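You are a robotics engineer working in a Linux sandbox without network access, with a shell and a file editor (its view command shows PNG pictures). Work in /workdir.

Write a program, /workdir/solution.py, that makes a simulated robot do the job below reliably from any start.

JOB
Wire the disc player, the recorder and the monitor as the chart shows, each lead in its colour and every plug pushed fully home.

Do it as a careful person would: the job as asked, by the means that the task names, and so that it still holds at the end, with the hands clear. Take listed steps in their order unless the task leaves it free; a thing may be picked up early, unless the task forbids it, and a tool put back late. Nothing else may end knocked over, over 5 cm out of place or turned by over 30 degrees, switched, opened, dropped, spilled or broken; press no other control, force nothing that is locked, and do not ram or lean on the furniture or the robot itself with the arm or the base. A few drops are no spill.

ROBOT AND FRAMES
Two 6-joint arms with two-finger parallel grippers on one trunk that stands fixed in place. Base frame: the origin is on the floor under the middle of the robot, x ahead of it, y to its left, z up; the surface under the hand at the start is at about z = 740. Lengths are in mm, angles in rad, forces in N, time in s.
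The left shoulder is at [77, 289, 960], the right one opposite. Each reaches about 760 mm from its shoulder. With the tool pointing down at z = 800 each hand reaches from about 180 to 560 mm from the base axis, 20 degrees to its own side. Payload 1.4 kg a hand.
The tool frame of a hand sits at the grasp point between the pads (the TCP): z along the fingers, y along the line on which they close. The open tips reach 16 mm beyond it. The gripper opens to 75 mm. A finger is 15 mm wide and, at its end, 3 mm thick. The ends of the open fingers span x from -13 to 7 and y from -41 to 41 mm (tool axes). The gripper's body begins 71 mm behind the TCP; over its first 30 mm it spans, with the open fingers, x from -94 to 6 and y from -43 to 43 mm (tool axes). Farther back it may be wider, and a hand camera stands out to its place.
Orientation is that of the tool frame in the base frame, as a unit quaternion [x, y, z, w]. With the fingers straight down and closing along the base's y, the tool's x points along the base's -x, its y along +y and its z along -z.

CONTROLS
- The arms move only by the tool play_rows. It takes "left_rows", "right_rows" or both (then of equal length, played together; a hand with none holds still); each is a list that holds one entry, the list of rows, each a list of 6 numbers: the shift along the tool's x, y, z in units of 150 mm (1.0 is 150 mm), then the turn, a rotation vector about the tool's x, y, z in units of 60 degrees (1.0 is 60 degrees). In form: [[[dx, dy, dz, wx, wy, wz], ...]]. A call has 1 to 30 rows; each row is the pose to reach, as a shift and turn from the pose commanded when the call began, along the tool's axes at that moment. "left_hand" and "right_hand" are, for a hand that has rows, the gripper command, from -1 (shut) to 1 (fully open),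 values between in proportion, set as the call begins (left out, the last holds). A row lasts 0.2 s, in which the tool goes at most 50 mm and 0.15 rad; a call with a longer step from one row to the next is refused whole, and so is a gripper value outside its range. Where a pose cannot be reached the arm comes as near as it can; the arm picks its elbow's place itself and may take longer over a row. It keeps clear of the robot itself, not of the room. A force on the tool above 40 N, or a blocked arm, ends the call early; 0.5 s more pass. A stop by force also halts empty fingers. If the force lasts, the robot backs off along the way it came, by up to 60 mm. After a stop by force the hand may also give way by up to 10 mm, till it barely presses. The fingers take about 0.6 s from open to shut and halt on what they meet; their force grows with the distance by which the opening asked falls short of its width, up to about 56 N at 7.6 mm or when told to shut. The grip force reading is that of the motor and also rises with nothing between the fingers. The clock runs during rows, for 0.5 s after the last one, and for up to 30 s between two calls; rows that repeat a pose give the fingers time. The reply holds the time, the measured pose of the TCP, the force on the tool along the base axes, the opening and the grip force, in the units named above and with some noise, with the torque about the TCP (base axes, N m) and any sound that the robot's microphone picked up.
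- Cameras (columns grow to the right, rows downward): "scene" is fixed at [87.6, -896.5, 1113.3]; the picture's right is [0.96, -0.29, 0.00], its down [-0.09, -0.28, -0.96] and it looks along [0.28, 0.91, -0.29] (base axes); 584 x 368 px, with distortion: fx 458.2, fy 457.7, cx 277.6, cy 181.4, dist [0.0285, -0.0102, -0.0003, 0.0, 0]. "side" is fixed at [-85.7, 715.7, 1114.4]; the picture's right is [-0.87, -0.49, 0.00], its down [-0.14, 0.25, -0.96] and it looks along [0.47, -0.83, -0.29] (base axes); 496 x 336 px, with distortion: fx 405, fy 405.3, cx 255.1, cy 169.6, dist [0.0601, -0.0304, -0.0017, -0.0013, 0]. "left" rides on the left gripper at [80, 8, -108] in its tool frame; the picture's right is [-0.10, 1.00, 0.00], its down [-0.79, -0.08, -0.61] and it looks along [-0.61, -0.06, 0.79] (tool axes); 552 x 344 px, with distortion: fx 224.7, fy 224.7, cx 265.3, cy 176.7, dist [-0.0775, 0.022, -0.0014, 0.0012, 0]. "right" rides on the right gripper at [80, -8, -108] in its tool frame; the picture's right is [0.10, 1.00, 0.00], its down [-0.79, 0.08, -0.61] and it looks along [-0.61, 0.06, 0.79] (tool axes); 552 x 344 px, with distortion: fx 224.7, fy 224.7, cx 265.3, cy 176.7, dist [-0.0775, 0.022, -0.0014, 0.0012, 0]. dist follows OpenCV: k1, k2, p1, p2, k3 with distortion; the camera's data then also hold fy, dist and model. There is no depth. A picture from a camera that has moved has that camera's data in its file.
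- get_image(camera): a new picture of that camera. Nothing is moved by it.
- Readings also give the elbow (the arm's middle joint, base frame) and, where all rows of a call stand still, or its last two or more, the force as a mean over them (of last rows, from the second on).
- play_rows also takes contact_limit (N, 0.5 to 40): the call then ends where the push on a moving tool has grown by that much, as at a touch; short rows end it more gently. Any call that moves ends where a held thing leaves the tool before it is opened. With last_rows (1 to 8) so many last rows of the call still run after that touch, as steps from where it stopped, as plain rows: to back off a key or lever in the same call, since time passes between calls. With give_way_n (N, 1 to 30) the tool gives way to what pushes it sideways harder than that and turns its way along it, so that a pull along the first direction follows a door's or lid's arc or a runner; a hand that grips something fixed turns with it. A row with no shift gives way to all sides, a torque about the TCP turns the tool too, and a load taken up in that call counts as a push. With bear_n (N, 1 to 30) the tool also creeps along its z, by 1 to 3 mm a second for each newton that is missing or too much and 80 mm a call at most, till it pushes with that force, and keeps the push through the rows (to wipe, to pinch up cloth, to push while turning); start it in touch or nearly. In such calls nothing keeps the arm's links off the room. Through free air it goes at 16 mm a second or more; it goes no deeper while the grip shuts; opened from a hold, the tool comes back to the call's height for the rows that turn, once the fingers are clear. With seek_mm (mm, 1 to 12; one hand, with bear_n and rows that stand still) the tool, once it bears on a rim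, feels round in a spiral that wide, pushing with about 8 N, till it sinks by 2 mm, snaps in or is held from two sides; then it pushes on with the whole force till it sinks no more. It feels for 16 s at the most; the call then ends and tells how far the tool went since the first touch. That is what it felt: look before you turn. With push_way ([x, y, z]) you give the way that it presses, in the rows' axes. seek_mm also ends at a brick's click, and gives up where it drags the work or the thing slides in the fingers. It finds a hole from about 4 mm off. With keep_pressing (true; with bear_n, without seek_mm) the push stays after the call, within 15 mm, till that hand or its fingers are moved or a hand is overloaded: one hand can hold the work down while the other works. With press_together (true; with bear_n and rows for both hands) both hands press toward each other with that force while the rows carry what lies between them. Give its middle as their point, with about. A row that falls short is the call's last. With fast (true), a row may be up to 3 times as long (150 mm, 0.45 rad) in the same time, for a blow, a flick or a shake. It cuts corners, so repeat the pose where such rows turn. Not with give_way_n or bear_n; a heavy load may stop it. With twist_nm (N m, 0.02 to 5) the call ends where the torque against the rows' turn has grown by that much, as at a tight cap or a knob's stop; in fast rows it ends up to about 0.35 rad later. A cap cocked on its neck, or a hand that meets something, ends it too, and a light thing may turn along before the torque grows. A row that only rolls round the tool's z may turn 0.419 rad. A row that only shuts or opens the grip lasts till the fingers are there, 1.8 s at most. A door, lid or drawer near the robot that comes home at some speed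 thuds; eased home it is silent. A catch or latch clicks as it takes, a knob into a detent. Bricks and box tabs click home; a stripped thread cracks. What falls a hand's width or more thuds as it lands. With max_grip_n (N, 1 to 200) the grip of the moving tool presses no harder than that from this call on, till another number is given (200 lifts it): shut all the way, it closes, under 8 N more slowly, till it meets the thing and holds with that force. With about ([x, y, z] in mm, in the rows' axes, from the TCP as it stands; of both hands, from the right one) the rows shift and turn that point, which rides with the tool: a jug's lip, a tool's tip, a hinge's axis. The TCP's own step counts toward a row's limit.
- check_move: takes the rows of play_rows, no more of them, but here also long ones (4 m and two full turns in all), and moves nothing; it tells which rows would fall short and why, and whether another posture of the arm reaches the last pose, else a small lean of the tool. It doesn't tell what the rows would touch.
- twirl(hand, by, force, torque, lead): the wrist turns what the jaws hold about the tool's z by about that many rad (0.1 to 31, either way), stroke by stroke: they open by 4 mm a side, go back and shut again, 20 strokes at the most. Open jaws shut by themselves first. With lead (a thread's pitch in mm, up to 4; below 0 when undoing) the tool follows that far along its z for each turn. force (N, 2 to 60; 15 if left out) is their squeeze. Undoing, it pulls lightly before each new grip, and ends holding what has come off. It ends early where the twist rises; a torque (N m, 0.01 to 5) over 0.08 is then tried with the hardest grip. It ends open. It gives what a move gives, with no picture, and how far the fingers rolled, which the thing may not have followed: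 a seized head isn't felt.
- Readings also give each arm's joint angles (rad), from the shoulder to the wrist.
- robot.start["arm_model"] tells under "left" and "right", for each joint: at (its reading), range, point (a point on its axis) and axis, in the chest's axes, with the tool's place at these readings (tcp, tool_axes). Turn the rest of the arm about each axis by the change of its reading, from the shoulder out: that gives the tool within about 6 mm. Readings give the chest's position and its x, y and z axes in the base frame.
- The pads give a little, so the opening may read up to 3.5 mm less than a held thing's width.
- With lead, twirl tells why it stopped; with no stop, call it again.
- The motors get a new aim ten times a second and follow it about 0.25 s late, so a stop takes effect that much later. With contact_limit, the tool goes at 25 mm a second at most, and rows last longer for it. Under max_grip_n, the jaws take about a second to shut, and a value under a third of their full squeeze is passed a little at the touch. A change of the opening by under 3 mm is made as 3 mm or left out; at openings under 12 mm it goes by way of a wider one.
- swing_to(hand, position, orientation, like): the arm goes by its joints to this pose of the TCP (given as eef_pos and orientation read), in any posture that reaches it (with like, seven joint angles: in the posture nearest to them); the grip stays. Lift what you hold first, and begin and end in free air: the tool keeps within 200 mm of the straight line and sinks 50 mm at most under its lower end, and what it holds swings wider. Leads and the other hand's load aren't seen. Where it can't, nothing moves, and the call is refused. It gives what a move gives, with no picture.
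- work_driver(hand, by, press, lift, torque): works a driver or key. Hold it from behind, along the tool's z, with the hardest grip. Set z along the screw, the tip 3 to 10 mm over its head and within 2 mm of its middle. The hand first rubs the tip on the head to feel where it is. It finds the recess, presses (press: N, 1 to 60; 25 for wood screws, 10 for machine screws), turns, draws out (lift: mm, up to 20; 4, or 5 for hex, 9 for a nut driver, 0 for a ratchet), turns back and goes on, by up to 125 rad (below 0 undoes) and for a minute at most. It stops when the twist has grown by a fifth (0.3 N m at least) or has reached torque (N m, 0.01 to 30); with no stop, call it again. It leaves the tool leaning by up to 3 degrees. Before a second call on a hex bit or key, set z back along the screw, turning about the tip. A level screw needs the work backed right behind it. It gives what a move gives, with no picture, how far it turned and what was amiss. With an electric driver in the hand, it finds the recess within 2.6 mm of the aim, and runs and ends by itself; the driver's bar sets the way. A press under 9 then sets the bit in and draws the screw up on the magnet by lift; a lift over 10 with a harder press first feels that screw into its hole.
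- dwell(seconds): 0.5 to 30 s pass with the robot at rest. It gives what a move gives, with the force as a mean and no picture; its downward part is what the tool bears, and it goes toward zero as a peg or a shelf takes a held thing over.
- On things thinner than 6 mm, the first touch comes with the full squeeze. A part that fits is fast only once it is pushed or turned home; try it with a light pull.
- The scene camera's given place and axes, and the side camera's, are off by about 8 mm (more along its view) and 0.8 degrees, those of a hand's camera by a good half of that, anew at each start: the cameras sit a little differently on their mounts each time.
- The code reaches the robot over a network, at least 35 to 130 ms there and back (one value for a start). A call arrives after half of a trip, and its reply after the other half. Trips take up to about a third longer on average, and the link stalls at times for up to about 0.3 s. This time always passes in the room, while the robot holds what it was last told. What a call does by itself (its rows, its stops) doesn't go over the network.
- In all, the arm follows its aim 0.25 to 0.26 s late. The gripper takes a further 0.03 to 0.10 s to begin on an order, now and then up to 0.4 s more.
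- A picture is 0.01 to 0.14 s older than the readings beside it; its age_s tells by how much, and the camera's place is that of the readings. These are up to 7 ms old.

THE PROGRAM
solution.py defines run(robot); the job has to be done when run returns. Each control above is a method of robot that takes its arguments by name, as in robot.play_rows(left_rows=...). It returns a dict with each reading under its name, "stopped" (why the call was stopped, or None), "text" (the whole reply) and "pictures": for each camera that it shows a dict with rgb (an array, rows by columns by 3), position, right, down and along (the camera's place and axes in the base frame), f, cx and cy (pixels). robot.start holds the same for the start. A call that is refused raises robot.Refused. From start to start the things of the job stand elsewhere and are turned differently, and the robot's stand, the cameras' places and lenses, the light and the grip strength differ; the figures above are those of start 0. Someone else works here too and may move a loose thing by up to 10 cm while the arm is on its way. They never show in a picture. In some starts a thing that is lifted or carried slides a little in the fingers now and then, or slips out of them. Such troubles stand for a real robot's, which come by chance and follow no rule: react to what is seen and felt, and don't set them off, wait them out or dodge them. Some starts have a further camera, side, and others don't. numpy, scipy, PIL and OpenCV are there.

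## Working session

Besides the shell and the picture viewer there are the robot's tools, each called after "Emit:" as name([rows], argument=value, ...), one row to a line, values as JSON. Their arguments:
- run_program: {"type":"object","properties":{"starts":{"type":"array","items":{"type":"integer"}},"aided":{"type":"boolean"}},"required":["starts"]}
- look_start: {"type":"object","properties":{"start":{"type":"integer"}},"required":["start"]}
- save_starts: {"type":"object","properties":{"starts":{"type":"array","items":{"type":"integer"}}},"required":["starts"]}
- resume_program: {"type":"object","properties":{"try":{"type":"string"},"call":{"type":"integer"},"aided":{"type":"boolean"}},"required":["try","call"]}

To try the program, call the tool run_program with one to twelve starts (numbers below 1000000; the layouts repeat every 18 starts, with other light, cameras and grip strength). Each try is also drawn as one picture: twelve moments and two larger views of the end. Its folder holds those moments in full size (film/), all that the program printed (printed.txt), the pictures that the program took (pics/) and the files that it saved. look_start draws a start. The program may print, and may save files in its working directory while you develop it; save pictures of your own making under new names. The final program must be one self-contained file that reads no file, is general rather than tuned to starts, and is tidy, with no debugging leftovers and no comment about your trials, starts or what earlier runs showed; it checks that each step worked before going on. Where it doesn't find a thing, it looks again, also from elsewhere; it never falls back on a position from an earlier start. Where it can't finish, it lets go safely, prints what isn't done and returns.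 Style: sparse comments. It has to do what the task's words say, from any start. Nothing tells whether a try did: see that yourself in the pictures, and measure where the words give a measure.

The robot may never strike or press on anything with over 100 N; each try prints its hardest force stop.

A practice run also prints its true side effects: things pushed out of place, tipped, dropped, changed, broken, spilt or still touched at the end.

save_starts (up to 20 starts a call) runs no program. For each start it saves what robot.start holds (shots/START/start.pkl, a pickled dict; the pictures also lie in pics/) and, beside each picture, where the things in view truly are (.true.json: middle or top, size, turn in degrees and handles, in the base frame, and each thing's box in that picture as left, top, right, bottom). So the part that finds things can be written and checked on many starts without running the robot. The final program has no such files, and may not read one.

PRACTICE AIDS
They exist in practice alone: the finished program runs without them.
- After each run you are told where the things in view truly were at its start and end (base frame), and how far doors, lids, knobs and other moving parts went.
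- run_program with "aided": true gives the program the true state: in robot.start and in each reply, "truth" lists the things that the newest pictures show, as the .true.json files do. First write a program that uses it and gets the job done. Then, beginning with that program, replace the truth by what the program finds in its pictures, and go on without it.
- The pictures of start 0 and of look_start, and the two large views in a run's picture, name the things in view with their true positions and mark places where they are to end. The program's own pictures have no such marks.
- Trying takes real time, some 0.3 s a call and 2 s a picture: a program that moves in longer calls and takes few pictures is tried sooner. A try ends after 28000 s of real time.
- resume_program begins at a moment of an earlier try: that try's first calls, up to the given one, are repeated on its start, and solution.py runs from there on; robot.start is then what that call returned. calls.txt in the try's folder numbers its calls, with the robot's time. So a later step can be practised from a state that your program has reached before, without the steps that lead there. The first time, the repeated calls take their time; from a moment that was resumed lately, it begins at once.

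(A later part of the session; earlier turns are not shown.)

```bash
cd /workdir; ls; ls w; wc -l w/*.py; cat w/core.py
```

```text
pics
runs
shots
solution.py
start0
w
__pycache__
a.png
b.png
ba0.pkl
ba0.py
ba1.py
ba2.pkl
ba2.py
c.png
cam.py
core.py
det.pkl
dev.py
fing0.py
fing1.py
kfit.py
kin.py
left_mean.png
lib.py
mont.py
mounts.pkl
ortho.py
panel.py
plugs.py
rect0.py
right_mean.png
show.py
stiff.py
t1.py
t2.py
t3.py
top.py
   55 w/ba0.py
   25 w/ba1.py
   52 w/ba2.py
    8 w/cam.py
  530 w/core.py
   72 w/dev.py
   16 w/fing0.py
   66 w/fing1.py
   33 w/kfit.py
   30 w/kin.py
   34 w/lib.py
   16 w/mont.py
   27 w/ortho.py
   68 w/panel.py
  137 w/plugs.py
   24 w/rect0.py
   11 w/show.py
   14 w/stiff.py
   18 w/t1.py
   21 w/t2.py
   38 w/t3.py
   22 w/top.py
 1317 total
import itertools

import cv2
import numpy as np
from scipy.optimize import least_squares
from scipy.spatial.transform import Rotation

UP = np.array([0., 0., 1.])
JOINTS = [0, 1, 3, 4, 5, 6]


# ---------------------------------------------------------------- geometry

def turn(w):
    return cv2.Rodrigues(np.asarray(w, float))[0]


def turn_of(R):
    return Rotation.from_matrix(R).as_rotvec()


def unit(v):
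    return v / np.linalg.norm(v, axis=-1, keepdims=True)


def ahead(yaw):
    return np.array([np.cos(yaw), np.sin(yaw), 0.])


def tool_axes(yaw, pitch):
    """Fingers down, swung by pitch toward the heading yaw."""
    return turn([0, 0, yaw]) @ turn([0, -pitch, 0]) @ np.diag([-1., 1., -1.])


class View:
    """A picture with its lens, the camera's pose and the mask of what the fingers leave free."""

    def __init__(self, pic):
        self.rgb = pic['rgb'].astype(np.float32)
        self.f = np.array([pic['f'], pic.get('fy', pic['f'])])
        self.c = np.array([pic['cx'], pic['cy']])
        self.dist = np.array(pic.get('dist', np.zeros(5)), float)
        self.p = np.array(pic['position'], float)
        self.R = Rotation.from_matrix(np.array([pic['right'], pic['down'], pic['along']]).T).as_matrix()
        self.free = np.ones(self.rgb.shape[:2], np.float32)

    def pixels(self, X, pose=None):
        p, R = pose or (self.p, self.R)
        X = (X - p) @ R
        depth = np.maximum(X[..., 2], .4 * np.hypot(X[..., 0], X[..., 1]) + 1e-6)
        x, y = X[..., 0] / depth, X[..., 1] / depth
        k1, k2, p1, p2, k3 = self.dist
        r2 = x * x + y * y
        d = 1 + r2 * (k1 + r2 * (k2 + r2 * k3))
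        return np.stack([x * d + 2 * p1 * x * y + p2 * (r2 + 2 * x * x),
                         y * d + 2 * p2 * x * y + p1 * (r2 + 2 * y * y)], -1) * self.f + self.c

    def sample(self, X, image=None):
        at = self.pixels(X).astype(np.float32)
        return (cv2.remap(self.rgb if image is None else image, at, None, cv2.INTER_LINEAR),
                cv2.remap(self.free, at, None, cv2.INTER_LINEAR))


# ---------------------------------------------------------------- the front panels

INK = {'yellow': (205, 165, 35), 'white': (205, 205, 205), 'red': (185, 40, 35), 'black': (115, 130, 142)}
WORD_WIDTH = {'VIDEO': 24.5, 'AUDIO': 25.5, 'LEFT': 19.5, 'RIGHT': 24.5, 'ANT': 16.3, 'IN': 7.6, 'OUT': 16.5}
SOCKET_HEIGHT = 45.
DOTS = 2.


class Panel:
    """A drawing of a front panel: u runs right and v up from its first socket, in mm."""

    def __init__(self, name, face, ink, span, title, vent, sockets):
        self.name, self.span, self.sockets = name, span, sockets
        self.corner = np.array([span[0] - 10, 50])
        s = 8
        image = np.empty((100 * s, (span[1] - span[0] + 20) * s, 3), np.float32)
        image[:] = face

        def at(u, v):
            return int((u - self.corner[0]) * s), int((self.corner[1] - v) * s)

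        def write(text, u, v, width, height):
            m = np.zeros((160, 110 * len(text)), np.uint8)
            cv2.putText(m, text, (10, 120), cv2.FONT_HERSHEY_SIMPLEX, 4, 255, 17)
            x, y, w, h = cv2.boundingRect(m)
            m = cv2.resize(m[y:y + h, x:x + w], (int(width * s), int(height * s)), interpolation=cv2.INTER_AREA)
            x, y = at(u - width / 2, v + height / 2)
            part = image[y:y + m.shape[0], x:x + m.shape[1]]
            part += m[..., None] / 255 * (ink - part)

        self.marks = []
        for label, (u, colour) in sockets.items():
            hole = 3.1 if colour == 'black' else 2.1
            for r, shade in ((9, INK[colour]), (5, face), (hole + .8, (100, 102, 105)), (hole, (25, 25, 28))):
                cv2.circle(image, at(u, 0), int(r * s), shade, -1)
            for word, v in zip(label.split(), (22.5, 13.9)):
                write(word, u, v, WORD_WIDTH[word], 5.6)
            self.marks += [(u, 0, 11, 10.5), (u, 18, 14, 8)]
        u, v, width = title
        write(name, u, v, width, 7.4)
        self.marks += [(u + k * width / 4, v, width / 4 + 2, 6) for k in (-1, 1)]
        if vent:
            for u in vent[0] + 6 * np.arange(12) - 33:
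                cv2.rectangle(image, at(u - 1.2, vent[1] + 7), at(u + 1.2, vent[1] - 7), (30, 30, 30), -1)
            self.marks += [(vent[0] + k * 27, vent[1], 13, 9) for k in (-1, 1)]
        self.image = cv2.resize(image, None, fx=DOTS / s, fy=DOTS / s, interpolation=cv2.INTER_AREA)

    def cut(self, mark, blur):
        """The drawing around a mark, and the (u, v) of its first pixel."""
        u, v, a, b = mark
        x, y = int((u - a - self.corner[0]) * DOTS), int((self.corner[1] - v - b) * DOTS)
        part = self.image[y - 6:y + int(2 * b * DOTS) + 6, x - 6:x + int(2 * a * DOTS) + 6]
        part = cv2.GaussianBlur(part, (0, 0), blur[0] * DOTS, sigmaY=blur[1] * DOTS)[6:-6, 6:-6]
        return part, self.corner + np.array([x + .5, -y - .5]) / DOTS


PANELS = [
    Panel('DISC PLAYER', (130, 134, 140), (35, 35, 38), (-120, 114), (-79.6, -28.4, 74), (73.7, -28.7),
          {'VIDEO OUT': (0, 'yellow'), 'LEFT OUT': (40, 'white'), 'RIGHT OUT': (80, 'red')}),
    Panel('RECORDER', (32, 38, 48), (190, 190, 190), (-33, 333), (4.4, -26.6, 55), None,
          {'VIDEO IN': (0, 'yellow'), 'LEFT IN': (40, 'white'), 'RIGHT IN': (80, 'red'), 'ANT IN': (145, 'black'),
           'VIDEO OUT': (210, 'yellow'), 'AUDIO OUT': (250, 'white'), 'ANT OUT': (295, 'black')}),
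    Panel('MONITOR', (175, 165, 140), (40, 38, 35), (-23, 187), (5.6, -28.3, 47), (150.4, -28.2),
          {'ANT IN': (0, 'black'), 'VIDEO IN': (41, 'yellow'), 'AUDIO IN': (80.5, 'white'),
           'VIDEO OUT': (136.5, 'yellow')}),
]


def on_panel(place, u, v):
    x, y, yaw, z = place
    u, v = np.broadcast_arrays(u, v)
    return np.stack([x + u * np.sin(yaw), y - u * np.cos(yaw), z + v], -1)


def likeness(image, free, pattern, least=.55):
    """Normalised colour correlation over the free pixels only."""
    def corr(a, b):
        return cv2.matchTemplate(np.ascontiguousarray(a), np.ascontiguousarray(b), cv2.TM_CCORR)

    one = np.ones(pattern.shape[:2], np.float32)
    n = np.maximum(corr(free, one), 1e-3)
    image, pattern = image - image.mean((0, 1)), pattern - pattern.mean((0, 1))
    seen = image * free[..., None]
    both, a, b = corr(seen, pattern), corr((seen * image).sum(2), one), corr(free, (pattern ** 2).sum(2))
    for k in range(3):
        sa, sb = corr(seen[..., k], one), corr(free, pattern[..., k])
        both, a, b = both - sa * sb / n, a - sa * sa / n, b - sb * sb / n
    return np.where(n > least * one.size, both / np.sqrt(np.maximum(a, n) * np.maximum(b, n)), -1)


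def match_marks(view, d, place, margin):
    """Rings and print of panel d, found near where place puts them: (d, u, v, pixel, score)."""
    found, m = [], int(margin * DOTS)
    for mark in PANELS[d].marks:
        u, v = mark[:2]
        px = view.pixels(on_panel(place, u + np.array([0, 1, 0]), v + np.array([0, 0, 1])))
        scale = np.linalg.norm(px[1:] - px[0], axis=1)
        if scale.min() < .3 or (px[0] < 0).any() or (px[0] > view.free.shape[::-1]).any():
            continue
        pattern, first = PANELS[d].cut(mark, .7 / scale)
        h, w = pattern.shape[:2]
        image, free = view.sample(on_panel(place, *np.meshgrid(first[0] + np.arange(-m, w + m) / DOTS,
                                                               first[1] - np.arange(-m, h + m) / DOTS)))
        if free.mean() < .2:
            continue
        score = likeness(image, free, pattern)
        j, i = np.unravel_index(score.argmax(), score.shape)
        if not (0 < min(i, j) and max(i, j) < 2 * m) or score[j, i] < .7 or score[j - 1:j + 2, i - 1:i + 2].min() < 0:
            continue
        di, dj = ((a - c) / 2 / min(a - 2 * b + c, -1e-9) for a, b, c in (score[j, i - 1:i + 2], score[j - 1:j + 2, i]))
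        pixel = view.pixels(on_panel(place, u + (i + di - m) / DOTS, v - (j + dj - m) / DOTS))
        found.append((d, u, v, pixel, score[j, i]))
    return found


def socket_candidates(view, d, z):
    """The best-looking spots for each socket of panel d anywhere in the picture: (score, u, point)."""
    U, V = np.meshgrid(np.arange(-450., 450), np.arange(90., -90, -1))
    best = {}
    for x in (465, 510, 560, 615):
        k = (x - view.p[0]) / (520 - view.p[0])
        place = (x, view.p[1], 0, view.p[2] + (z - view.p[2]) * k)
        image, free = view.sample(on_panel(place, U, V))
        for u, _ in PANELS[d].sockets.values():
            pattern = cv2.resize(PANELS[d].cut((u, 7.5, 14, 18.5), (1, 1.2))[0], None, fx=1 / DOTS, fy=1 / DOTS)
            score = cv2.matchTemplate(image, pattern, cv2.TM_CCOEFF_NORMED)
            score *= cv2.erode(free, np.ones((15, 15)))[26:26 + score.shape[0], 14:14 + score.shape[1]]
            for _ in range(2):
                j, i = np.unravel_index(score.argmax(), score.shape)
                best.setdefault(u, []).append((score[j, i], u, on_panel(place, U[j, i] + 13.5, V[j, i] - 25.5)))
                score[max(j - 12, 0):j + 12, max(i - 12, 0):i + 12] = 0
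    out = []
    for spots in best.values():
        kept = []
        for spot in sorted(spots, key=lambda s: -s[0]):
            if spot[0] > .55 and all(np.linalg.norm(view.pixels(spot[2]) - view.pixels(k[2])) > 6 for k in kept):
                kept.append(spot)
        out += kept[:2]
    return out


# ---------------------------------------------------------------- the fingers in the hand's picture

# Tool frame, y counted from the pad's face: the outer edge on the camera's side, and the pad's far edge.
FINGER_BACK = np.array([(9, 2.55, 8.8), (9, 6.7, -14.2), (9, 12.2, -27.2), (9, 18.5, -42.2), (9, 22.3, -52.2),
                        (9, 22.6, -59.2)])
FINGER_FRONT = np.array([(-9.5, 0, 7.8), (-17.7, 0, -2.2), (-29.7, .5, -17.2), (-43.4, 1.5, -32.2)])
FINGER_TIP = np.array([9, 1, 12.4])


def finger_points(points, side, width):
    return (points + [0, width / 2, 0]) * [1, side, 1]


def fit_mount(views, mount):
    """The camera's true pose on the hand, from the outline of the fingers in (view, opening) pairs."""
    def pose(x):
        return mount[0] + x[:3], mount[1] @ turn(x[3:] / 100)

    outlines = []
    for view, width in views:
        spots = []
        for side in (-1, 1):
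            for line, out in ((FINGER_BACK, side), (FINGER_FRONT, -side))[:1 + (width > 50)]:
                line = finger_points(line, side, width)
                spots += [(a + (b - a) * t, b - a, (0, out, 0)) for a, b in zip(line, line[1:])
                          for t in (.1, .3, .5, .7, .9)]
            spots += [(finger_points(FINGER_TIP, side, width), (0, 1, 0), (0, 0, 1))] * 4
        outlines.append((view, cv2.GaussianBlur(view.rgb, (0, 0), .7).max(2), *map(np.array, zip(*spots))))
    x = np.zeros(6)
    for reach in (20, 14, 9, 6, 4, 3, 2):
        edges = []
        for view, grey, X, along, out in outlines:
            p = view.pixels(X, pose(x))
            normal = unit(view.pixels(X + unit(along), pose(x)) - p)[:, ::-1] * [1, -1]
            normal *= np.sign(((view.pixels(X + out, pose(x)) - p) * normal).sum(1))[:, None]
            s = np.arange(-reach - 1, reach + 1.01, .25)
            line = cv2.remap(grey, (p[:, None] + normal[:, None] * s[:, None]).astype(np.float32), None, cv2.INTER_LINEAR)
            rise, inside = line[:, 8:] - line[:, :-8], line[:, :-8]
            k = (rise / (inside + 5) / (1 + np.maximum(inside - 60, 0) / 10)).argmax(1)
            rise = rise * (abs(np.arange(rise.shape[1]) - k[:, None]) < 8)
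            top = np.maximum(rise - .7 * rise.max(1, keepdims=True), 0) + 1e-9
            edges.append((view, X, normal, p + normal * (top @ s[4:-4] / top.sum(1))[:, None],
                          np.clip(rise.max(1) / 25, 0, 1)))

        def misfit(x):
            r = np.concatenate([((v.pixels(X, pose(x)) - e) * n).sum(1) * w for v, X, n, e, w in edges])
            c = .25 * reach
            return np.r_[np.sign(r) * c * np.sqrt(np.log1p((r / c) ** 2)) / .5, x / [4, 4, 4, .5, .5, .5]]

        fit = least_squares(misfit, x, method='lm', diff_step=None)
        x = fit.x
    weight = np.concatenate([e[4] for e in edges])
    return pose(x), np.average(abs(fit.fun[:-6]) < 1.2 * weight, weights=weight)


def finger_mask(view, mount, width):
    mask = np.zeros(view.free.shape, np.uint8)

    def fill(points):
        cv2.fillConvexPoly(mask, cv2.convexHull(np.round(view.pixels(points, mount)).astype(np.int32)), 1)

    back = np.vstack([FINGER_TIP, FINGER_BACK, (9, 23, -72)])
    front = np.array([(0, 0, 12.4), (-9, 0, 8.8), (-27, 0, -14.2), (-39, 0, -27.2), (-52, 0, -42.2), (-65, 0, -52.2),
                      (-80, 0, -59.2), (-90, 0, -72)])
    for side in (-1, 1):
        for k in range(len(back) - 1):
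            fill(finger_points(np.vstack([back[k:k + 2], back[k:k + 2] * [1, 0, 1], front[k:k + 2]]), side, width))
    fill(np.array([(x, y, z) for x in (9, -90) for y in (-50, 50) for z in (-62, -105)]))
    return 1 - cv2.dilate(mask, np.ones((3, 3))).astype(np.float32)


# ---------------------------------------------------------------- one arm

STIFFNESS = np.array([80., 80, 80, 10, 10, 10])


class Arm:
    """Kinematics and joint-level control of one arm through the rows of play_rows."""

    def __init__(self, robot, side):
        self.robot, self.side = robot, side
        start, model = robot.start, robot.start['arm_model'][side]
        chest, axes = np.array(start['chest position']), np.array(start['chest axes']).T
        self.zero, self.limits = np.array(model['at'])[JOINTS], np.array(model['range'])[JOINTS]
        self.points = np.array(model['point'])[JOINTS] @ axes.T + chest
        self.axes = unit(np.array(model['axis'])[JOINTS] @ axes.T)
        self.home = axes @ model['tcp'] + chest, Rotation.from_matrix(axes @ np.array(model['tool_axes']).T).as_matrix()
        self.q, self.play = self.zero.copy(), np.zeros(6)
        self.order = self.q.copy()
        self.lag = np.array([-np.ones(6), np.ones(6)])
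        self.way = np.zeros(6)
        self.mounts, self.mount = [], None
        self.read(start)

    def chain(self, q):
        """The tool's pose, and each joint's point and axis."""
        R, t, points, axes = np.eye(3), np.zeros(3), [], []
        for point, axis, angle in zip(self.points, self.axes, q - self.zero):
            points.append(R @ point + t)
            axes.append(R @ axis)
            R = R @ turn(axis * angle)
            t = points[-1] - R @ point
        return R @ self.home[0] + t, R @ self.home[1], np.array(points), np.array(axes)

    def jacobian(self, q, point=np.zeros(3)):
        p, R, points, axes = self.chain(q)
        return np.vstack([np.cross(axes, p + R @ point - points).T, axes.T])

    def solve(self, p, R, q, model=None):
        for _ in range(30):
            p1, R1 = (model or self.chain)(q)[:2]
            J = self.jacobian(q) * np.repeat([1, 200], 3)[:, None]
            step = np.linalg.solve(J.T @ J + np.eye(6), J.T @ np.r_[p - p1, 200 * turn_of(R @ R1.T)])
            q = q + step * min(1, .4 / (abs(step).max() + 1e-12))
            if abs(step).max() < 1e-4:
                break
        return q

    def weight(self, q):
        """The rough torque of gravity on each joint, N m."""
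        p, R, points, axes = self.chain(q)
        masses = np.array([0, 1.4, 1., .45, .4, .75])
        centres = np.array([points[0], points[1:3].mean(0), points[2:4].mean(0), points[4], points[5],
                            p + R @ [-35, 0, -90]])
        return np.array([axes[j] @ np.cross(masses[j:] @ (centres[j:] - points[j]), -9.81e-3 * UP) for j in range(6)])

    def slack(self, q):
        """How far an order must lead each joint to overcome its friction."""
        return np.array([.007, .002, .002, .013, .013, .012]) + np.array([0, .0019, .0026, .004, 0, 0]) * abs(self.weight(q))

    def read(self, reply):
        self.reply = reply
        self.width = reply[self.side + '_width']
        self.note(np.array(reply[self.side + '_joint angles'])[JOINTS])

    def note(self, q):
        self.play = np.clip(self.play + (q - self.q) / .0035, -1, 1)
        self.q = q

    def send(self, orders, opening=None, **options):
        """Play joint orders as rows; steps that are too long are split."""
        path = [self.order]
        for q in np.clip(orders, *(self.limits + [.01, -.01]).T):
            (p0, R0), (p1, R1) = self.chain(path[-1])[:2], self.chain(q)[:2]
            n = int(max(np.linalg.norm(p1 - p0) / 44, np.linalg.norm(turn_of(R0.T @ R1)) / .13)) + 1
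            path += list(np.linspace(path[-1], q, n + 1)[1:])
        if opening is not None:
            options[self.side + '_hand'] = float(np.clip(opening / 37.55 - 1, -1, 1))
        for k in range(1, len(path), 30):
            p0, R0 = self.chain(self.order)[:2]
            rows = [np.r_[(p - p0) @ R0 / 150, turn_of(R0.T @ R) * 3 / np.pi].tolist()
                    for p, R, _, _ in map(self.chain, path[k:k + 30])]
            self.read(self.robot.play_rows(**{self.side + '_rows': [rows]}, **options))
            self.order = path[k:k + 30][-1]
            if self.reply['stopped']:
                self.order, self.way = self.q.copy(), np.zeros(6)
                return False
        return True

    def follow(self, path, opening=None, rest=1, load=None, **options):
        """Go through joint positions, leading each joint by its friction and by the load it is to bear."""
        lead, way = self.order - self.q, self.way.copy()
        orders, last = [], self.q
        for k, q in enumerate(path):
            moves = abs(q - last) > 4e-4
            turned = moves & (np.sign(q - last) != way)
            way[moves] = np.sign(q - last)[moves]
            fresh = np.where(way > 0, self.lag[1], self.lag[0]) * self.slack(q)
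            lead = np.where(turned | (abs(q - self.q) > .06), fresh, lead)
            orders.append(q + lead + (0 if load is None else load[k]))
            last = q
        before, self.way = self.q, way
        return self.send(orders + orders[-1:] * rest, opening, **options)


# ---------------------------------------------------------------- where things truly are

class World:
    """A Kalman filter over the panels' places and the errors of both arms, fed by the hand cameras."""

    # offsets, play, sag, base tilt, mount, and what remains of the camera's pose
    ARM_SPREAD = np.r_[.025, .02, .025, .05, .05, .05, [.003] * 6, .001, .001, .002, .01, .01, .003, .012, .012,
                       [2.5] * 3, [.007] * 3, [.7] * 3, [.004] * 3]

    def __init__(self):
        self.x = np.r_[520, 280, 0, 520, 150, 0, 520, -230, 0, 740 + SOCKET_HEIGHT, np.zeros(64)]
        self.P = np.diag(np.r_[[60, 300, .2] * 3, 1.5, self.ARM_SPREAD, self.ARM_SPREAD] ** 2)
        self.known = [False] * 3
        self.seen_at = {}

    @property
    def table(self):
        return self.x[9] - SOCKET_HEIGHT

    def place(self, d, x=None):
        x = self.x if x is None else x
        return (*x[3 * d:3 * d + 3], x[9])

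    def socket(self, d, label):
        return on_panel(self.place(d), PANELS[d].sockets[label][0], 0.), ahead(self.place(d)[2])

    def clearance(self, X):
        """How far points lie in front of the row of devices."""
        corners = np.array([on_panel(self.place(d), u, 0.) for d in range(3) for u in PANELS[d].span])
        corners = corners[np.argsort(corners[:, 1])]
        beyond = np.maximum(np.maximum(corners[0, 1] - X[..., 1], X[..., 1] - corners[-1, 1]), 0)
        return np.interp(X[..., 1], corners[:, 1], corners[:, 0]) - X[..., 0] + beyond

    @staticmethod
    def part(arm):
        return slice(10, 42) if arm.side == 'left' else slice(42, 74)

    def camera(self, arm, q, x=None, slopes=False):
        e = (self.x if x is None else x)[self.part(arm)]
        weight = arm.weight(q)
        p, R, points, axes = arm.chain(q + e[:6] + e[6:12] * arm.play + e[12:18] * weight)
        tilt, rest, base = turn([*e[18:20], 0]), turn(e[29:32]), arm.points[0]
        tcp = base + tilt @ (p - base) + e[26:29]
        R = rest @ tilt @ R
        p, Rc = tcp + R @ (arm.mount[0] + e[20:23]), R @ arm.mount[1] @ turn(e[23:26])
        if not slopes:
            return p, Rc

        def about(axes, point):
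            return np.vstack([np.cross(axes, p - point).T, axes.T])

        joints, zero = about(axes, points), np.zeros((3, 3))
        return (p, Rc), np.hstack([joints, joints * arm.play, joints * weight, about(np.eye(3)[:2], base),
                                   np.vstack([R, zero]), np.vstack([zero, Rc]), np.vstack([np.eye(3), zero]),
                                   about(np.eye(3), tcp)])

    def tool(self, arm, q=None):
        p, R = self.camera(arm, arm.q if q is None else q)
        R = R @ arm.mount[1].T
        return p - R @ arm.mount[0], R

    def age(self, arm, doubt=1.):
        """Forget the remainder of the last picture as the arm moves on."""
        moved = abs(arm.q - self.seen_at.get(arm.side, arm.q + 1)).max()
        self.seen_at[arm.side] = arm.q
        keep = .85 * np.exp(-moved / .15)
        k = np.arange(74)[self.part(arm)][26:]
        self.x[k] *= keep
        self.P[k] *= keep
        self.P[:, k] *= keep
        self.P[k, k] += (1 - keep ** 2) * (doubt * self.ARM_SPREAD[26:]) ** 2
        self.P[range(9), range(9)] += np.tile([.1, .1, .0004], 3) ** 2

    def update(self, arm, view, marks, guess=None, noise=.3):
        """The state and covariance that the marks lead to, and which marks agree with it."""
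        x = self.x.copy() if guess is None else guess
        d, u, v, seen, score = map(np.array, zip(*marks))
        rows = np.arange(len(d))
        for soft in (30, 10, 4, 2, 1.2, 1):
            pose, slopes = self.camera(arm, arm.q, x, True)
            yaw = x[3 * d + 2]
            X = on_panel((x[3 * d], x[3 * d + 1], yaw, x[9]), u, v)
            px = view.pixels(X, pose)
            G = np.stack([view.pixels(X + e * .01, pose) - px for e in np.eye(3)], -1) * 100
            H = np.zeros((len(d), 2, 74))
            H[rows, :, 3 * d], H[rows, :, 3 * d + 1], H[:, :, 9] = G[..., 0], G[..., 1], G[..., 2]
            H[rows, :, 3 * d + 2] = G[..., 0] * (u * np.cos(yaw))[:, None] + G[..., 1] * (u * np.sin(yaw))[:, None]
            H[:, :, self.part(arm)] = np.concatenate([-G, np.cross(G, (X - pose[0])[:, None])], -1) @ slopes
            miss = np.linalg.norm(seen - px, axis=1)
            spread = noise * np.where(v == 0, 1, 1.4) * (1 + 5 * np.maximum(.9 - score, 0))
            H = H.reshape(-1, 74)
            S = H @ self.P @ H.T + np.diag(np.repeat(spread ** 2 * (1 + (miss / soft) ** 2) ** 2, 2))
            gain = np.linalg.solve(S, H @ self.P).T
            x = self.x + gain @ ((seen - px).ravel() + H @ (x - self.x))
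        P = self.P - gain @ H @ self.P
        return x, (P + P.T) / 2, miss < 1.3

    def track(self, arm, view, panels, x=None, margins=(6,)):
        """Match the panels' marks and fit the state to them, without adopting it."""
        x, P, marks = self.x if x is None else x, self.P, []
        for margin in margins:
            view.p, view.R = self.camera(arm, arm.q, x)
            marks = [m for d in panels for m in match_marks(view, d, self.place(d, x), margin)]
            if len(marks) < 2:
                return self.x, self.P, []
            x, P, good = self.update(arm, view, marks, x.copy())
            marks = list(itertools.compress(marks, good))
        return x, P, marks

    def search(self, arm, view, d):
        """Look for panel d anywhere in the picture."""
        view.p, view.R = self.camera(arm, arm.q)
        pairs = []
        for a, b in itertools.combinations(socket_candidates(view, d, self.x[9]), 2):
            gap = (a[2] - view.p) / (a[2] - view.p)[0] - (b[2] - view.p) / (b[2] - view.p)[0]
            if a[1] != b[1] and abs(gap[2]) < .35 * abs(gap[1]) and 400 < view.p[0] + (b[1] - a[1]) / gap[1] < 700:
                pairs.append((a[0] + b[0], (b[1] - a[1]) / gap[1],
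                              [(d, s[1], 0, view.pixels(s[2]), 1) for s in (a, b)], a))
        best = None
        for _, depth, marks, a in sorted(pairs, key=lambda p: -p[0])[:6]:
            x = self.x.copy()
            spot = view.p + (a[2] - view.p) / (a[2] - view.p)[0] * depth
            x[3 * d:3 * d + 3] = spot[0], spot[1] + a[1], 0
            eye = view.p, view.R
            x = self.update(arm, view, marks, x, 1.)[0]
            x, P, marks = self.track(arm, view, [d], x, (10, 6, 3))
            view.p, view.R = eye
            worth = sum(m[4] > .8 for m in marks)
            if worth >= 6 and (best is None or worth > best[0]):
                best = worth, x, P
        if best:
            _, self.x, self.P = best
            self.known[d] = True

    def observe(self, arm, view, doubt=1., search=False):
        """Take in a hand picture; afterwards the view has its true pose. Gives the marks that were seen."""
        self.age(arm, doubt)
        panels = [d for d in range(3) if self.known[d]]
        k = np.arange(74)[self.part(arm)][:6]
        if search and self.P[k, k].max() > .03 ** 2:
            for d in (1, 0, 2):
                self.search(arm, view, d)
        else:
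            x, P, marks = self.track(arm, view, panels, margins=(12, 4) if search or doubt > 1 else (5,))
            if len(marks) >= 2:
                self.x, self.P = x, P
            for d in range(3):
                if search and not self.known[d]:
                    self.search(arm, view, d)
            view.marks = marks
        view.p, view.R = self.camera(arm, arm.q)
```

```bash
cd /workdir; cat w/plugs.py; cat w/dev.py; cat solution.py
```

```text
from core import *

# ---------------------------------------------------------------- the plugs

RADIUS, HALF_BODY = 6.5, 13.
TIP = {'yellow': 31., 'white': 31., 'red': 31., 'black': 27.}
COLOURS = ('yellow', 'white', 'red', 'black')


def strength(rgb, colour):
    """A channel in which a plug of this colour stands out."""
    r, g, b = np.moveaxis(rgb, -1, 0)
    return {'yellow': (r + g) / 2 - b, 'red': r - (g + b) / 2, 'white': np.minimum(r, b), 'black': -b}[colour]


def rays(view):
    h, w = view.free.shape
    px = np.stack(np.meshgrid(np.arange(w), np.arange(h)), -1).reshape(-1, 1, 2).astype(np.float32)
    K = np.array([[view.f[0], 0, view.c[0]], [0, view.f[1], view.c[1]], [0, 0, 1]])
    xy = cv2.undistortPoints(px, K, view.dist).reshape(h, w, 2)
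    return np.dstack([xy, np.ones((h, w))]) @ view.R.T


def colour_maps(view):
    """How much each pixel looks like each colour of lead, judged against the blue of the table."""
    log = np.log(cv2.GaussianBlur(view.rgb, (0, 0), .7) + 8)
    warm = log[..., 0] - log[..., 2]
    below = (rays(view)[..., 2] < -.3) & (view.free > 0)
    if below.sum() < 500:
        below = view.free > 0
    blue = below & (warm < np.percentile(warm[below], 15) + .12)
    weight = cv2.blur(blue.astype(np.float32), (91, 91))[..., None]
    table = (cv2.blur(log * blue[..., None], (91, 91)) + .02 * np.median(log[blue], 0)) / (weight + .02)
    r, g, b = np.moveaxis(log - table, -1, 0)

    def above(x, level, soft):
        return np.clip((x - level) / soft + .5, 0, 1)

    return {'yellow': above(g - b, .65, .4) * above(g, -.5, .3) * above(g - r, -.75, .2),
            'red': above(r - g, .62, .4),
            'white': above(r - b, .22, .15) * above(b, -.08, .15) * above(r, .4, .25) * above(b - g, -.5, .2),
            'black': above(r - b, .1, .2) * above(-b, .68, .3) * above(-r, .2, .2)}


def plug_outline(eye, centre, axis):
    """Points on the outline of a plug's body and sleeve, the outward direction at each, and its part (0 side, 1 front, 2 back)."""
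    sight = unit(centre - eye)
    n = unit(np.cross(axis, sight))
    m = np.cross(n, axis)
    m *= -np.sign((m @ sight) * (axis @ sight) + 1e-9)
    spots = []
    for side in (n, -n):
        spots += [(axis * s + side * RADIUS, side, 0) for s in (-10, -6, -2, 2, 6, 10)]
        for angle in (.15, .45, .75):
            out = m * np.cos(angle) + side * np.sin(angle)
            spots.append((axis * HALF_BODY + out * RADIUS, out + axis * .5, 1))
        for angle in (.9, 1.1):
            out = -m * np.cos(angle) + side * np.sin(angle)
            spots.append((-axis * HALF_BODY + out * RADIUS, out - axis * .5, 2))
        spots += [(axis * s + side * (3 + (s + 25) * .11), side, 3) for s in (-24, -22)]
    X, out, part = map(np.array, zip(*spots))
    return centre + X, out, part


def fit_plug(view, colour, pose_of, spread, reaches=(3., 2., 1.2), free=None):
    """Fit pose_of(x) -> (centre, axis) to the plug's outline. Gives x and the share of the outline that fits."""
    channel = cv2.GaussianBlur(strength(view.rgb, colour), (0, 0), .6)
    x = np.zeros(len(spread))
    for reach in reaches:
        centre, axis = pose_of(x)
        X, out, part = plug_outline(view.p, centre, axis)
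        p = view.pixels(X)
        normal = unit(view.pixels(X + out) - p)
        scale = view.f[0] / ((centre - view.p) @ view.R[:, 2])
        s = np.arange(-1, 1.01, .04) * (max(reach * scale, 1.5) + 1)
        at = (p[:, None] + normal[:, None] * s[:, None]).astype(np.float32)
        line = cv2.remap(channel, at, None, cv2.INTER_LINEAR)
        k = max(int(round(1 / (s[1] - s[0]))), 1)
        drop = line[:, :-2 * k] - line[:, 2 * k:]
        best = drop.argmax(1)
        top = np.maximum(drop - .7 * drop.max(1, keepdims=True), 0) * (abs(np.arange(drop.shape[1]) - best[:, None]) <= 2 * k) + 1e-9
        edge = p + normal * (top @ s[k:-k] / top.sum(1))[:, None]
        seen = cv2.remap(view.free if free is None else free, at[:, 25:26], None, cv2.INTER_LINEAR)[:, 0] > .5
        weight = np.clip(drop.max(1) / max(.6 * np.median(drop.max(1)), 8), 0, 1) * seen

        def misfit(x):
            r = ((view.pixels(plug_outline(view.p, *pose_of(x))[0]) - edge) * normal).sum(1) * weight
            c = max(.3 * reach * scale, .5)
            return np.r_[np.sign(r) * c * np.sqrt(np.log1p((r / c) ** 2)) / .4, x / spread]

        fit = least_squares(misfit, x + 1e-3, method='lm', x_scale=spread, max_nfev=60)
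        x = fit.x
    r = abs(fit.fun[:len(weight)]) * .4
    good = (weight > .5) & (r < weight * max(.7 * scale, .6))
    view.last = (edge, good, weight, part, fit)
    return x, good.sum() / max(seen.sum(), .7 * len(seen))


def axis_of(yaw, rise=0.):
    return ahead(yaw) * np.cos(rise) + UP * np.sin(rise)


def lying_plugs(view, world, colours=COLOURS, near=None, reach=450.):
    """Plugs on the table: (colour, centre, heading, quality)."""
    maps, z, found = colour_maps(view), world.table + RADIUS, []
    c = view.p if near is None else near
    X = np.stack(np.broadcast_arrays(*np.meshgrid(np.arange(max(c[0] - reach, 150), min(c[0] + reach, 640), 1.5),
                                                  np.arange(c[1] - reach, c[1] + reach, 1.5)), z), -1)
    room = world.clearance(X) > 4
    room &= np.linalg.norm(X - view.p, axis=-1) < 4 * (view.p[2] - z)
    inner = np.array([(s, t) for s in (-11, -5, 0, 5, 10) for t in (-4, 0, 4)] + [(-17, 0), (-21, 0), (-25, 0), (-29, 0)] * 2)
    outer = np.array([(s, t) for s in (-8, 0, 8) for t in (-10, 10)] + [(-30, -7), (-30, 7), (27, 0), (30, 0), (33, 0), (36, 0)])
    yaws = np.radians(np.arange(-180, 180, 7.5))
    A = np.array([[ahead(y), ahead(y + np.pi / 2)] for y in yaws])
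    for colour in colours:
        seen = maps[colour].astype(np.float32) * view.free
        flat = view.sample(X, seen)[0] * room
        mass = cv2.GaussianBlur(flat, (0, 0), 3.5)
        peaks = np.argwhere((mass == cv2.dilate(mass, np.ones((5, 5)))) & (mass > .5))
        tries = []
        for j, i in sorted(peaks, key=lambda k: -mass[tuple(k)])[:40]:
            shifts = np.array([(s, t) for s in (-9, -6, -3, 0, 3, 6, 9) for t in (-2, 0, 2)])
            centres = X[j, i] + shifts @ A
            inside, outside = (view.sample((centres[:, :, None] + (k @ A)[:, None]).reshape(-1, len(k), 3), seen)[0].mean(1)
                               for k in (inner, outer))
            k = (inside - outside).argmax()
            tries.append(((inside - outside)[k], centres.reshape(-1, 3)[k], yaws[k // len(shifts)]))
        kept = []
        for score, centre, yaw in sorted(tries, key=lambda t: -t[0]):
            if score < .55 or any(np.linalg.norm(centre - k[1]) < 12 for k in kept):
                continue
            x, quality = fit_plug(view, colour, lambda x: (centre + [x[0], x[1], 0], axis_of(yaw + x[2])),
                                  np.array([5, 5, .2]))
            if quality > .5 and all(np.linalg.norm(centre + [x[0], x[1], 0] - k[1]) > 11 for k in kept):
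                kept.append((colour, centre + [x[0], x[1], 0], yaw + x[2], quality, score))
        found += kept
    return found
import sys,time,pickle
sys.path.insert(0,'/workdir/w')
from plugs import *
np.set_printoptions(precision=2,suppress=True,linewidth=200)
rad=np.radians
_dbg=[]
def print(*a):
    if not _dbg: _dbg.append(open('dbg.txt','w'))
    _dbg[0].write(' '.join(str(x) for x in a)+'\n');_dbg[0].flush()
class Counted:
    def __init__(s,r,n=0): s.r=r;s.n=n;s.start=r.start;s.Refused=r.Refused
    def __getattr__(s,k):
        f=getattr(s.r,k)
        def g(**kw):
            s.n+=1;r=f(**kw)
            extra=[l for l in r.get('text','').split('\n') if not l.startswith(('left','right','time','chest')) and k!='get_image']
            if extra or r.get('stopped'): print('   TEXT',r.get('stopped'),extra)
            return r
        return g
def resume(robot,run,name):
    st=pickle.load(open('/workdir/runs/%s/snap_%s.pkl'%(run,name),'rb'))
    c=Cell.__new__(Cell);c.__dict__.update(st);c.robot=Counted(robot,st['n']);c.log=[]
    for a in c.arms.values(): a.robot=c.robot
    return c
class Cell:
    def snap(s,name):
        print('SNAP',name,'call',s.robot.n)
        for a in s.arms.values(): a.robot=None
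        pickle.dump({**{k:v for k,v in s.__dict__.items() if k not in('robot','log')},'n':s.robot.n},open('snap_%s.pkl'%name,'wb'))
        for a in s.arms.values(): a.robot=s.robot
    def __init__(s,robot):
        robot=Counted(robot);s.robot=robot;s.arms={h:Arm(robot,h) for h in('left','right')};s.world=World();s.log=[]
        for a in s.arms.values():
            v=View(robot.start['pictures'][a.side]);p,R=a.home
            a.mounts.append(np.r_[(v.p-p)@R,turn_of(R.T@v.R)]);a.mount=s.nominal(a);a.views=[(v,a.width)]
            a.mount,ok=fit_mount(a.views,a.mount);print(a.side,'mount',a.mount[0],ok)
    def nominal(s,a):
        m=np.median(a.mounts,0);return m[:3],turn(m[3:])
    def look(s,a,tag='',**kw):
        r=s.robot.get_image(camera=a.side);pic=r['pictures'][a.side];s.truth=r.get('truth')
        v=View(pic);p,R=a.chain(a.q)[:2]
        a.mounts.append(np.r_[(v.p-p)@R,turn_of(R.T@v.R)]);m=s.nominal(a);R=v.R@m[1].T
        a.note(a.solve(v.p-R@m[0],R,a.q))
        v.free=finger_mask(v,a.mount,a.width);v.marks=[]
        t=time.time();b=s.world.camera(a,a.q);s.world.observe(a,v,**kw)
        print('look',a.side,tag,len(v.marks),s.world.known,'jump',v.p+140*v.R[:,2]-b[0]-140*b[1][:,2],np.degrees(turn_of(v.R@b[1].T)),'%.2fs'%(time.time()-t))
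        s.log.append(dict(side=a.side,tag=tag,pic=pic,q=a.q,order=a.order,play=a.play,width=a.width,pose=(v.p,v.R),mount=a.mount,x=s.world.x.copy(),truth=s.truth,tool=s.world.tool(a)))
        return v
    def path(s,a,p,R,step=30.):
        p0,R0=s.world.tool(a);w=turn_of(R0.T@R);p=np.array(p,float)
        n=int(max(np.linalg.norm(p-p0)/step,np.linalg.norm(w)/.1*30/step))+1;q=a.q;out=[]
        for t in np.arange(1,n+1)/n:
            q=a.solve(p0+(p-p0)*t,R0@turn(w*t),q,lambda q:s.world.tool(a,q));out.append(q)
        return out
    def move(s,a,p,R,opening=None,step=30.,**kw):
        P=s.path(a,p,R,step);ok=a.follow(P,opening,**kw);p1,R1=s.world.tool(a)
        print('move',a.side,np.array(p,float),'err',p1-p,np.degrees(turn_of(R1@R.T)),'dq',(a.q-P[-1])*1000,'lead',(a.order-a.q)/a.slack(a.q),a.reply['stopped'] or '')
        return ok
    def truth_plugs(s,colour,near,r=None):
        T=[t for t in (r or s.truth or []) if t['name']==colour+' plug']
        T.sort(key=lambda t:np.linalg.norm(np.array(t['centre'])-near))
        return [(t['centre'],t['yaw']+90,t['tilt']) for t in T[:1]]
    def save(s):
        pickle.dump(s.log,open('log.pkl','wb'))
    def goto(s,a,point,at,R,opening=None,**kw):
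        return s.move(a,np.array(at)-R@point,R,opening,**kw)
    def force(s,a):
        r=a.reply;return np.array(r.get(a.side+'_mean force',r[a.side+'_wrist_force']))
PITCH=rad(33)
def grip_point(pitch,ahead_=5.):
    R=tool_axes(0,pitch);tip=R@[9,0,12.4]
    return R.T@np.array([tip[0]+2.8+ahead_,0,tip[2]+6.5])
import sys
sys.path.insert(0,'/workdir/w')
from dev import *
def run(robot):
    c=Cell(robot);L,R=c.arms['left'],c.arms['right'];W=c.world
    try:
        c.move(R,[290,-380,950],tool_axes(0,0))
        for a,s in((L,1),(R,-1)):
            for p,yaw,pitch,o in[([320,40,870],0,25,75),([330,230,860],10,25,0),([300,150,920],0,0,0),([310,400,900],0,12,75)]:
                c.move(a,np.array(p)*[1,s,1],tool_axes(rad(yaw*s),rad(pitch)),o,rest=2)
                v=c.look(a,search=True)
        print(W.x[:10]*([1,1,57.3]*3+[1]))
    finally:
        c.save()
```

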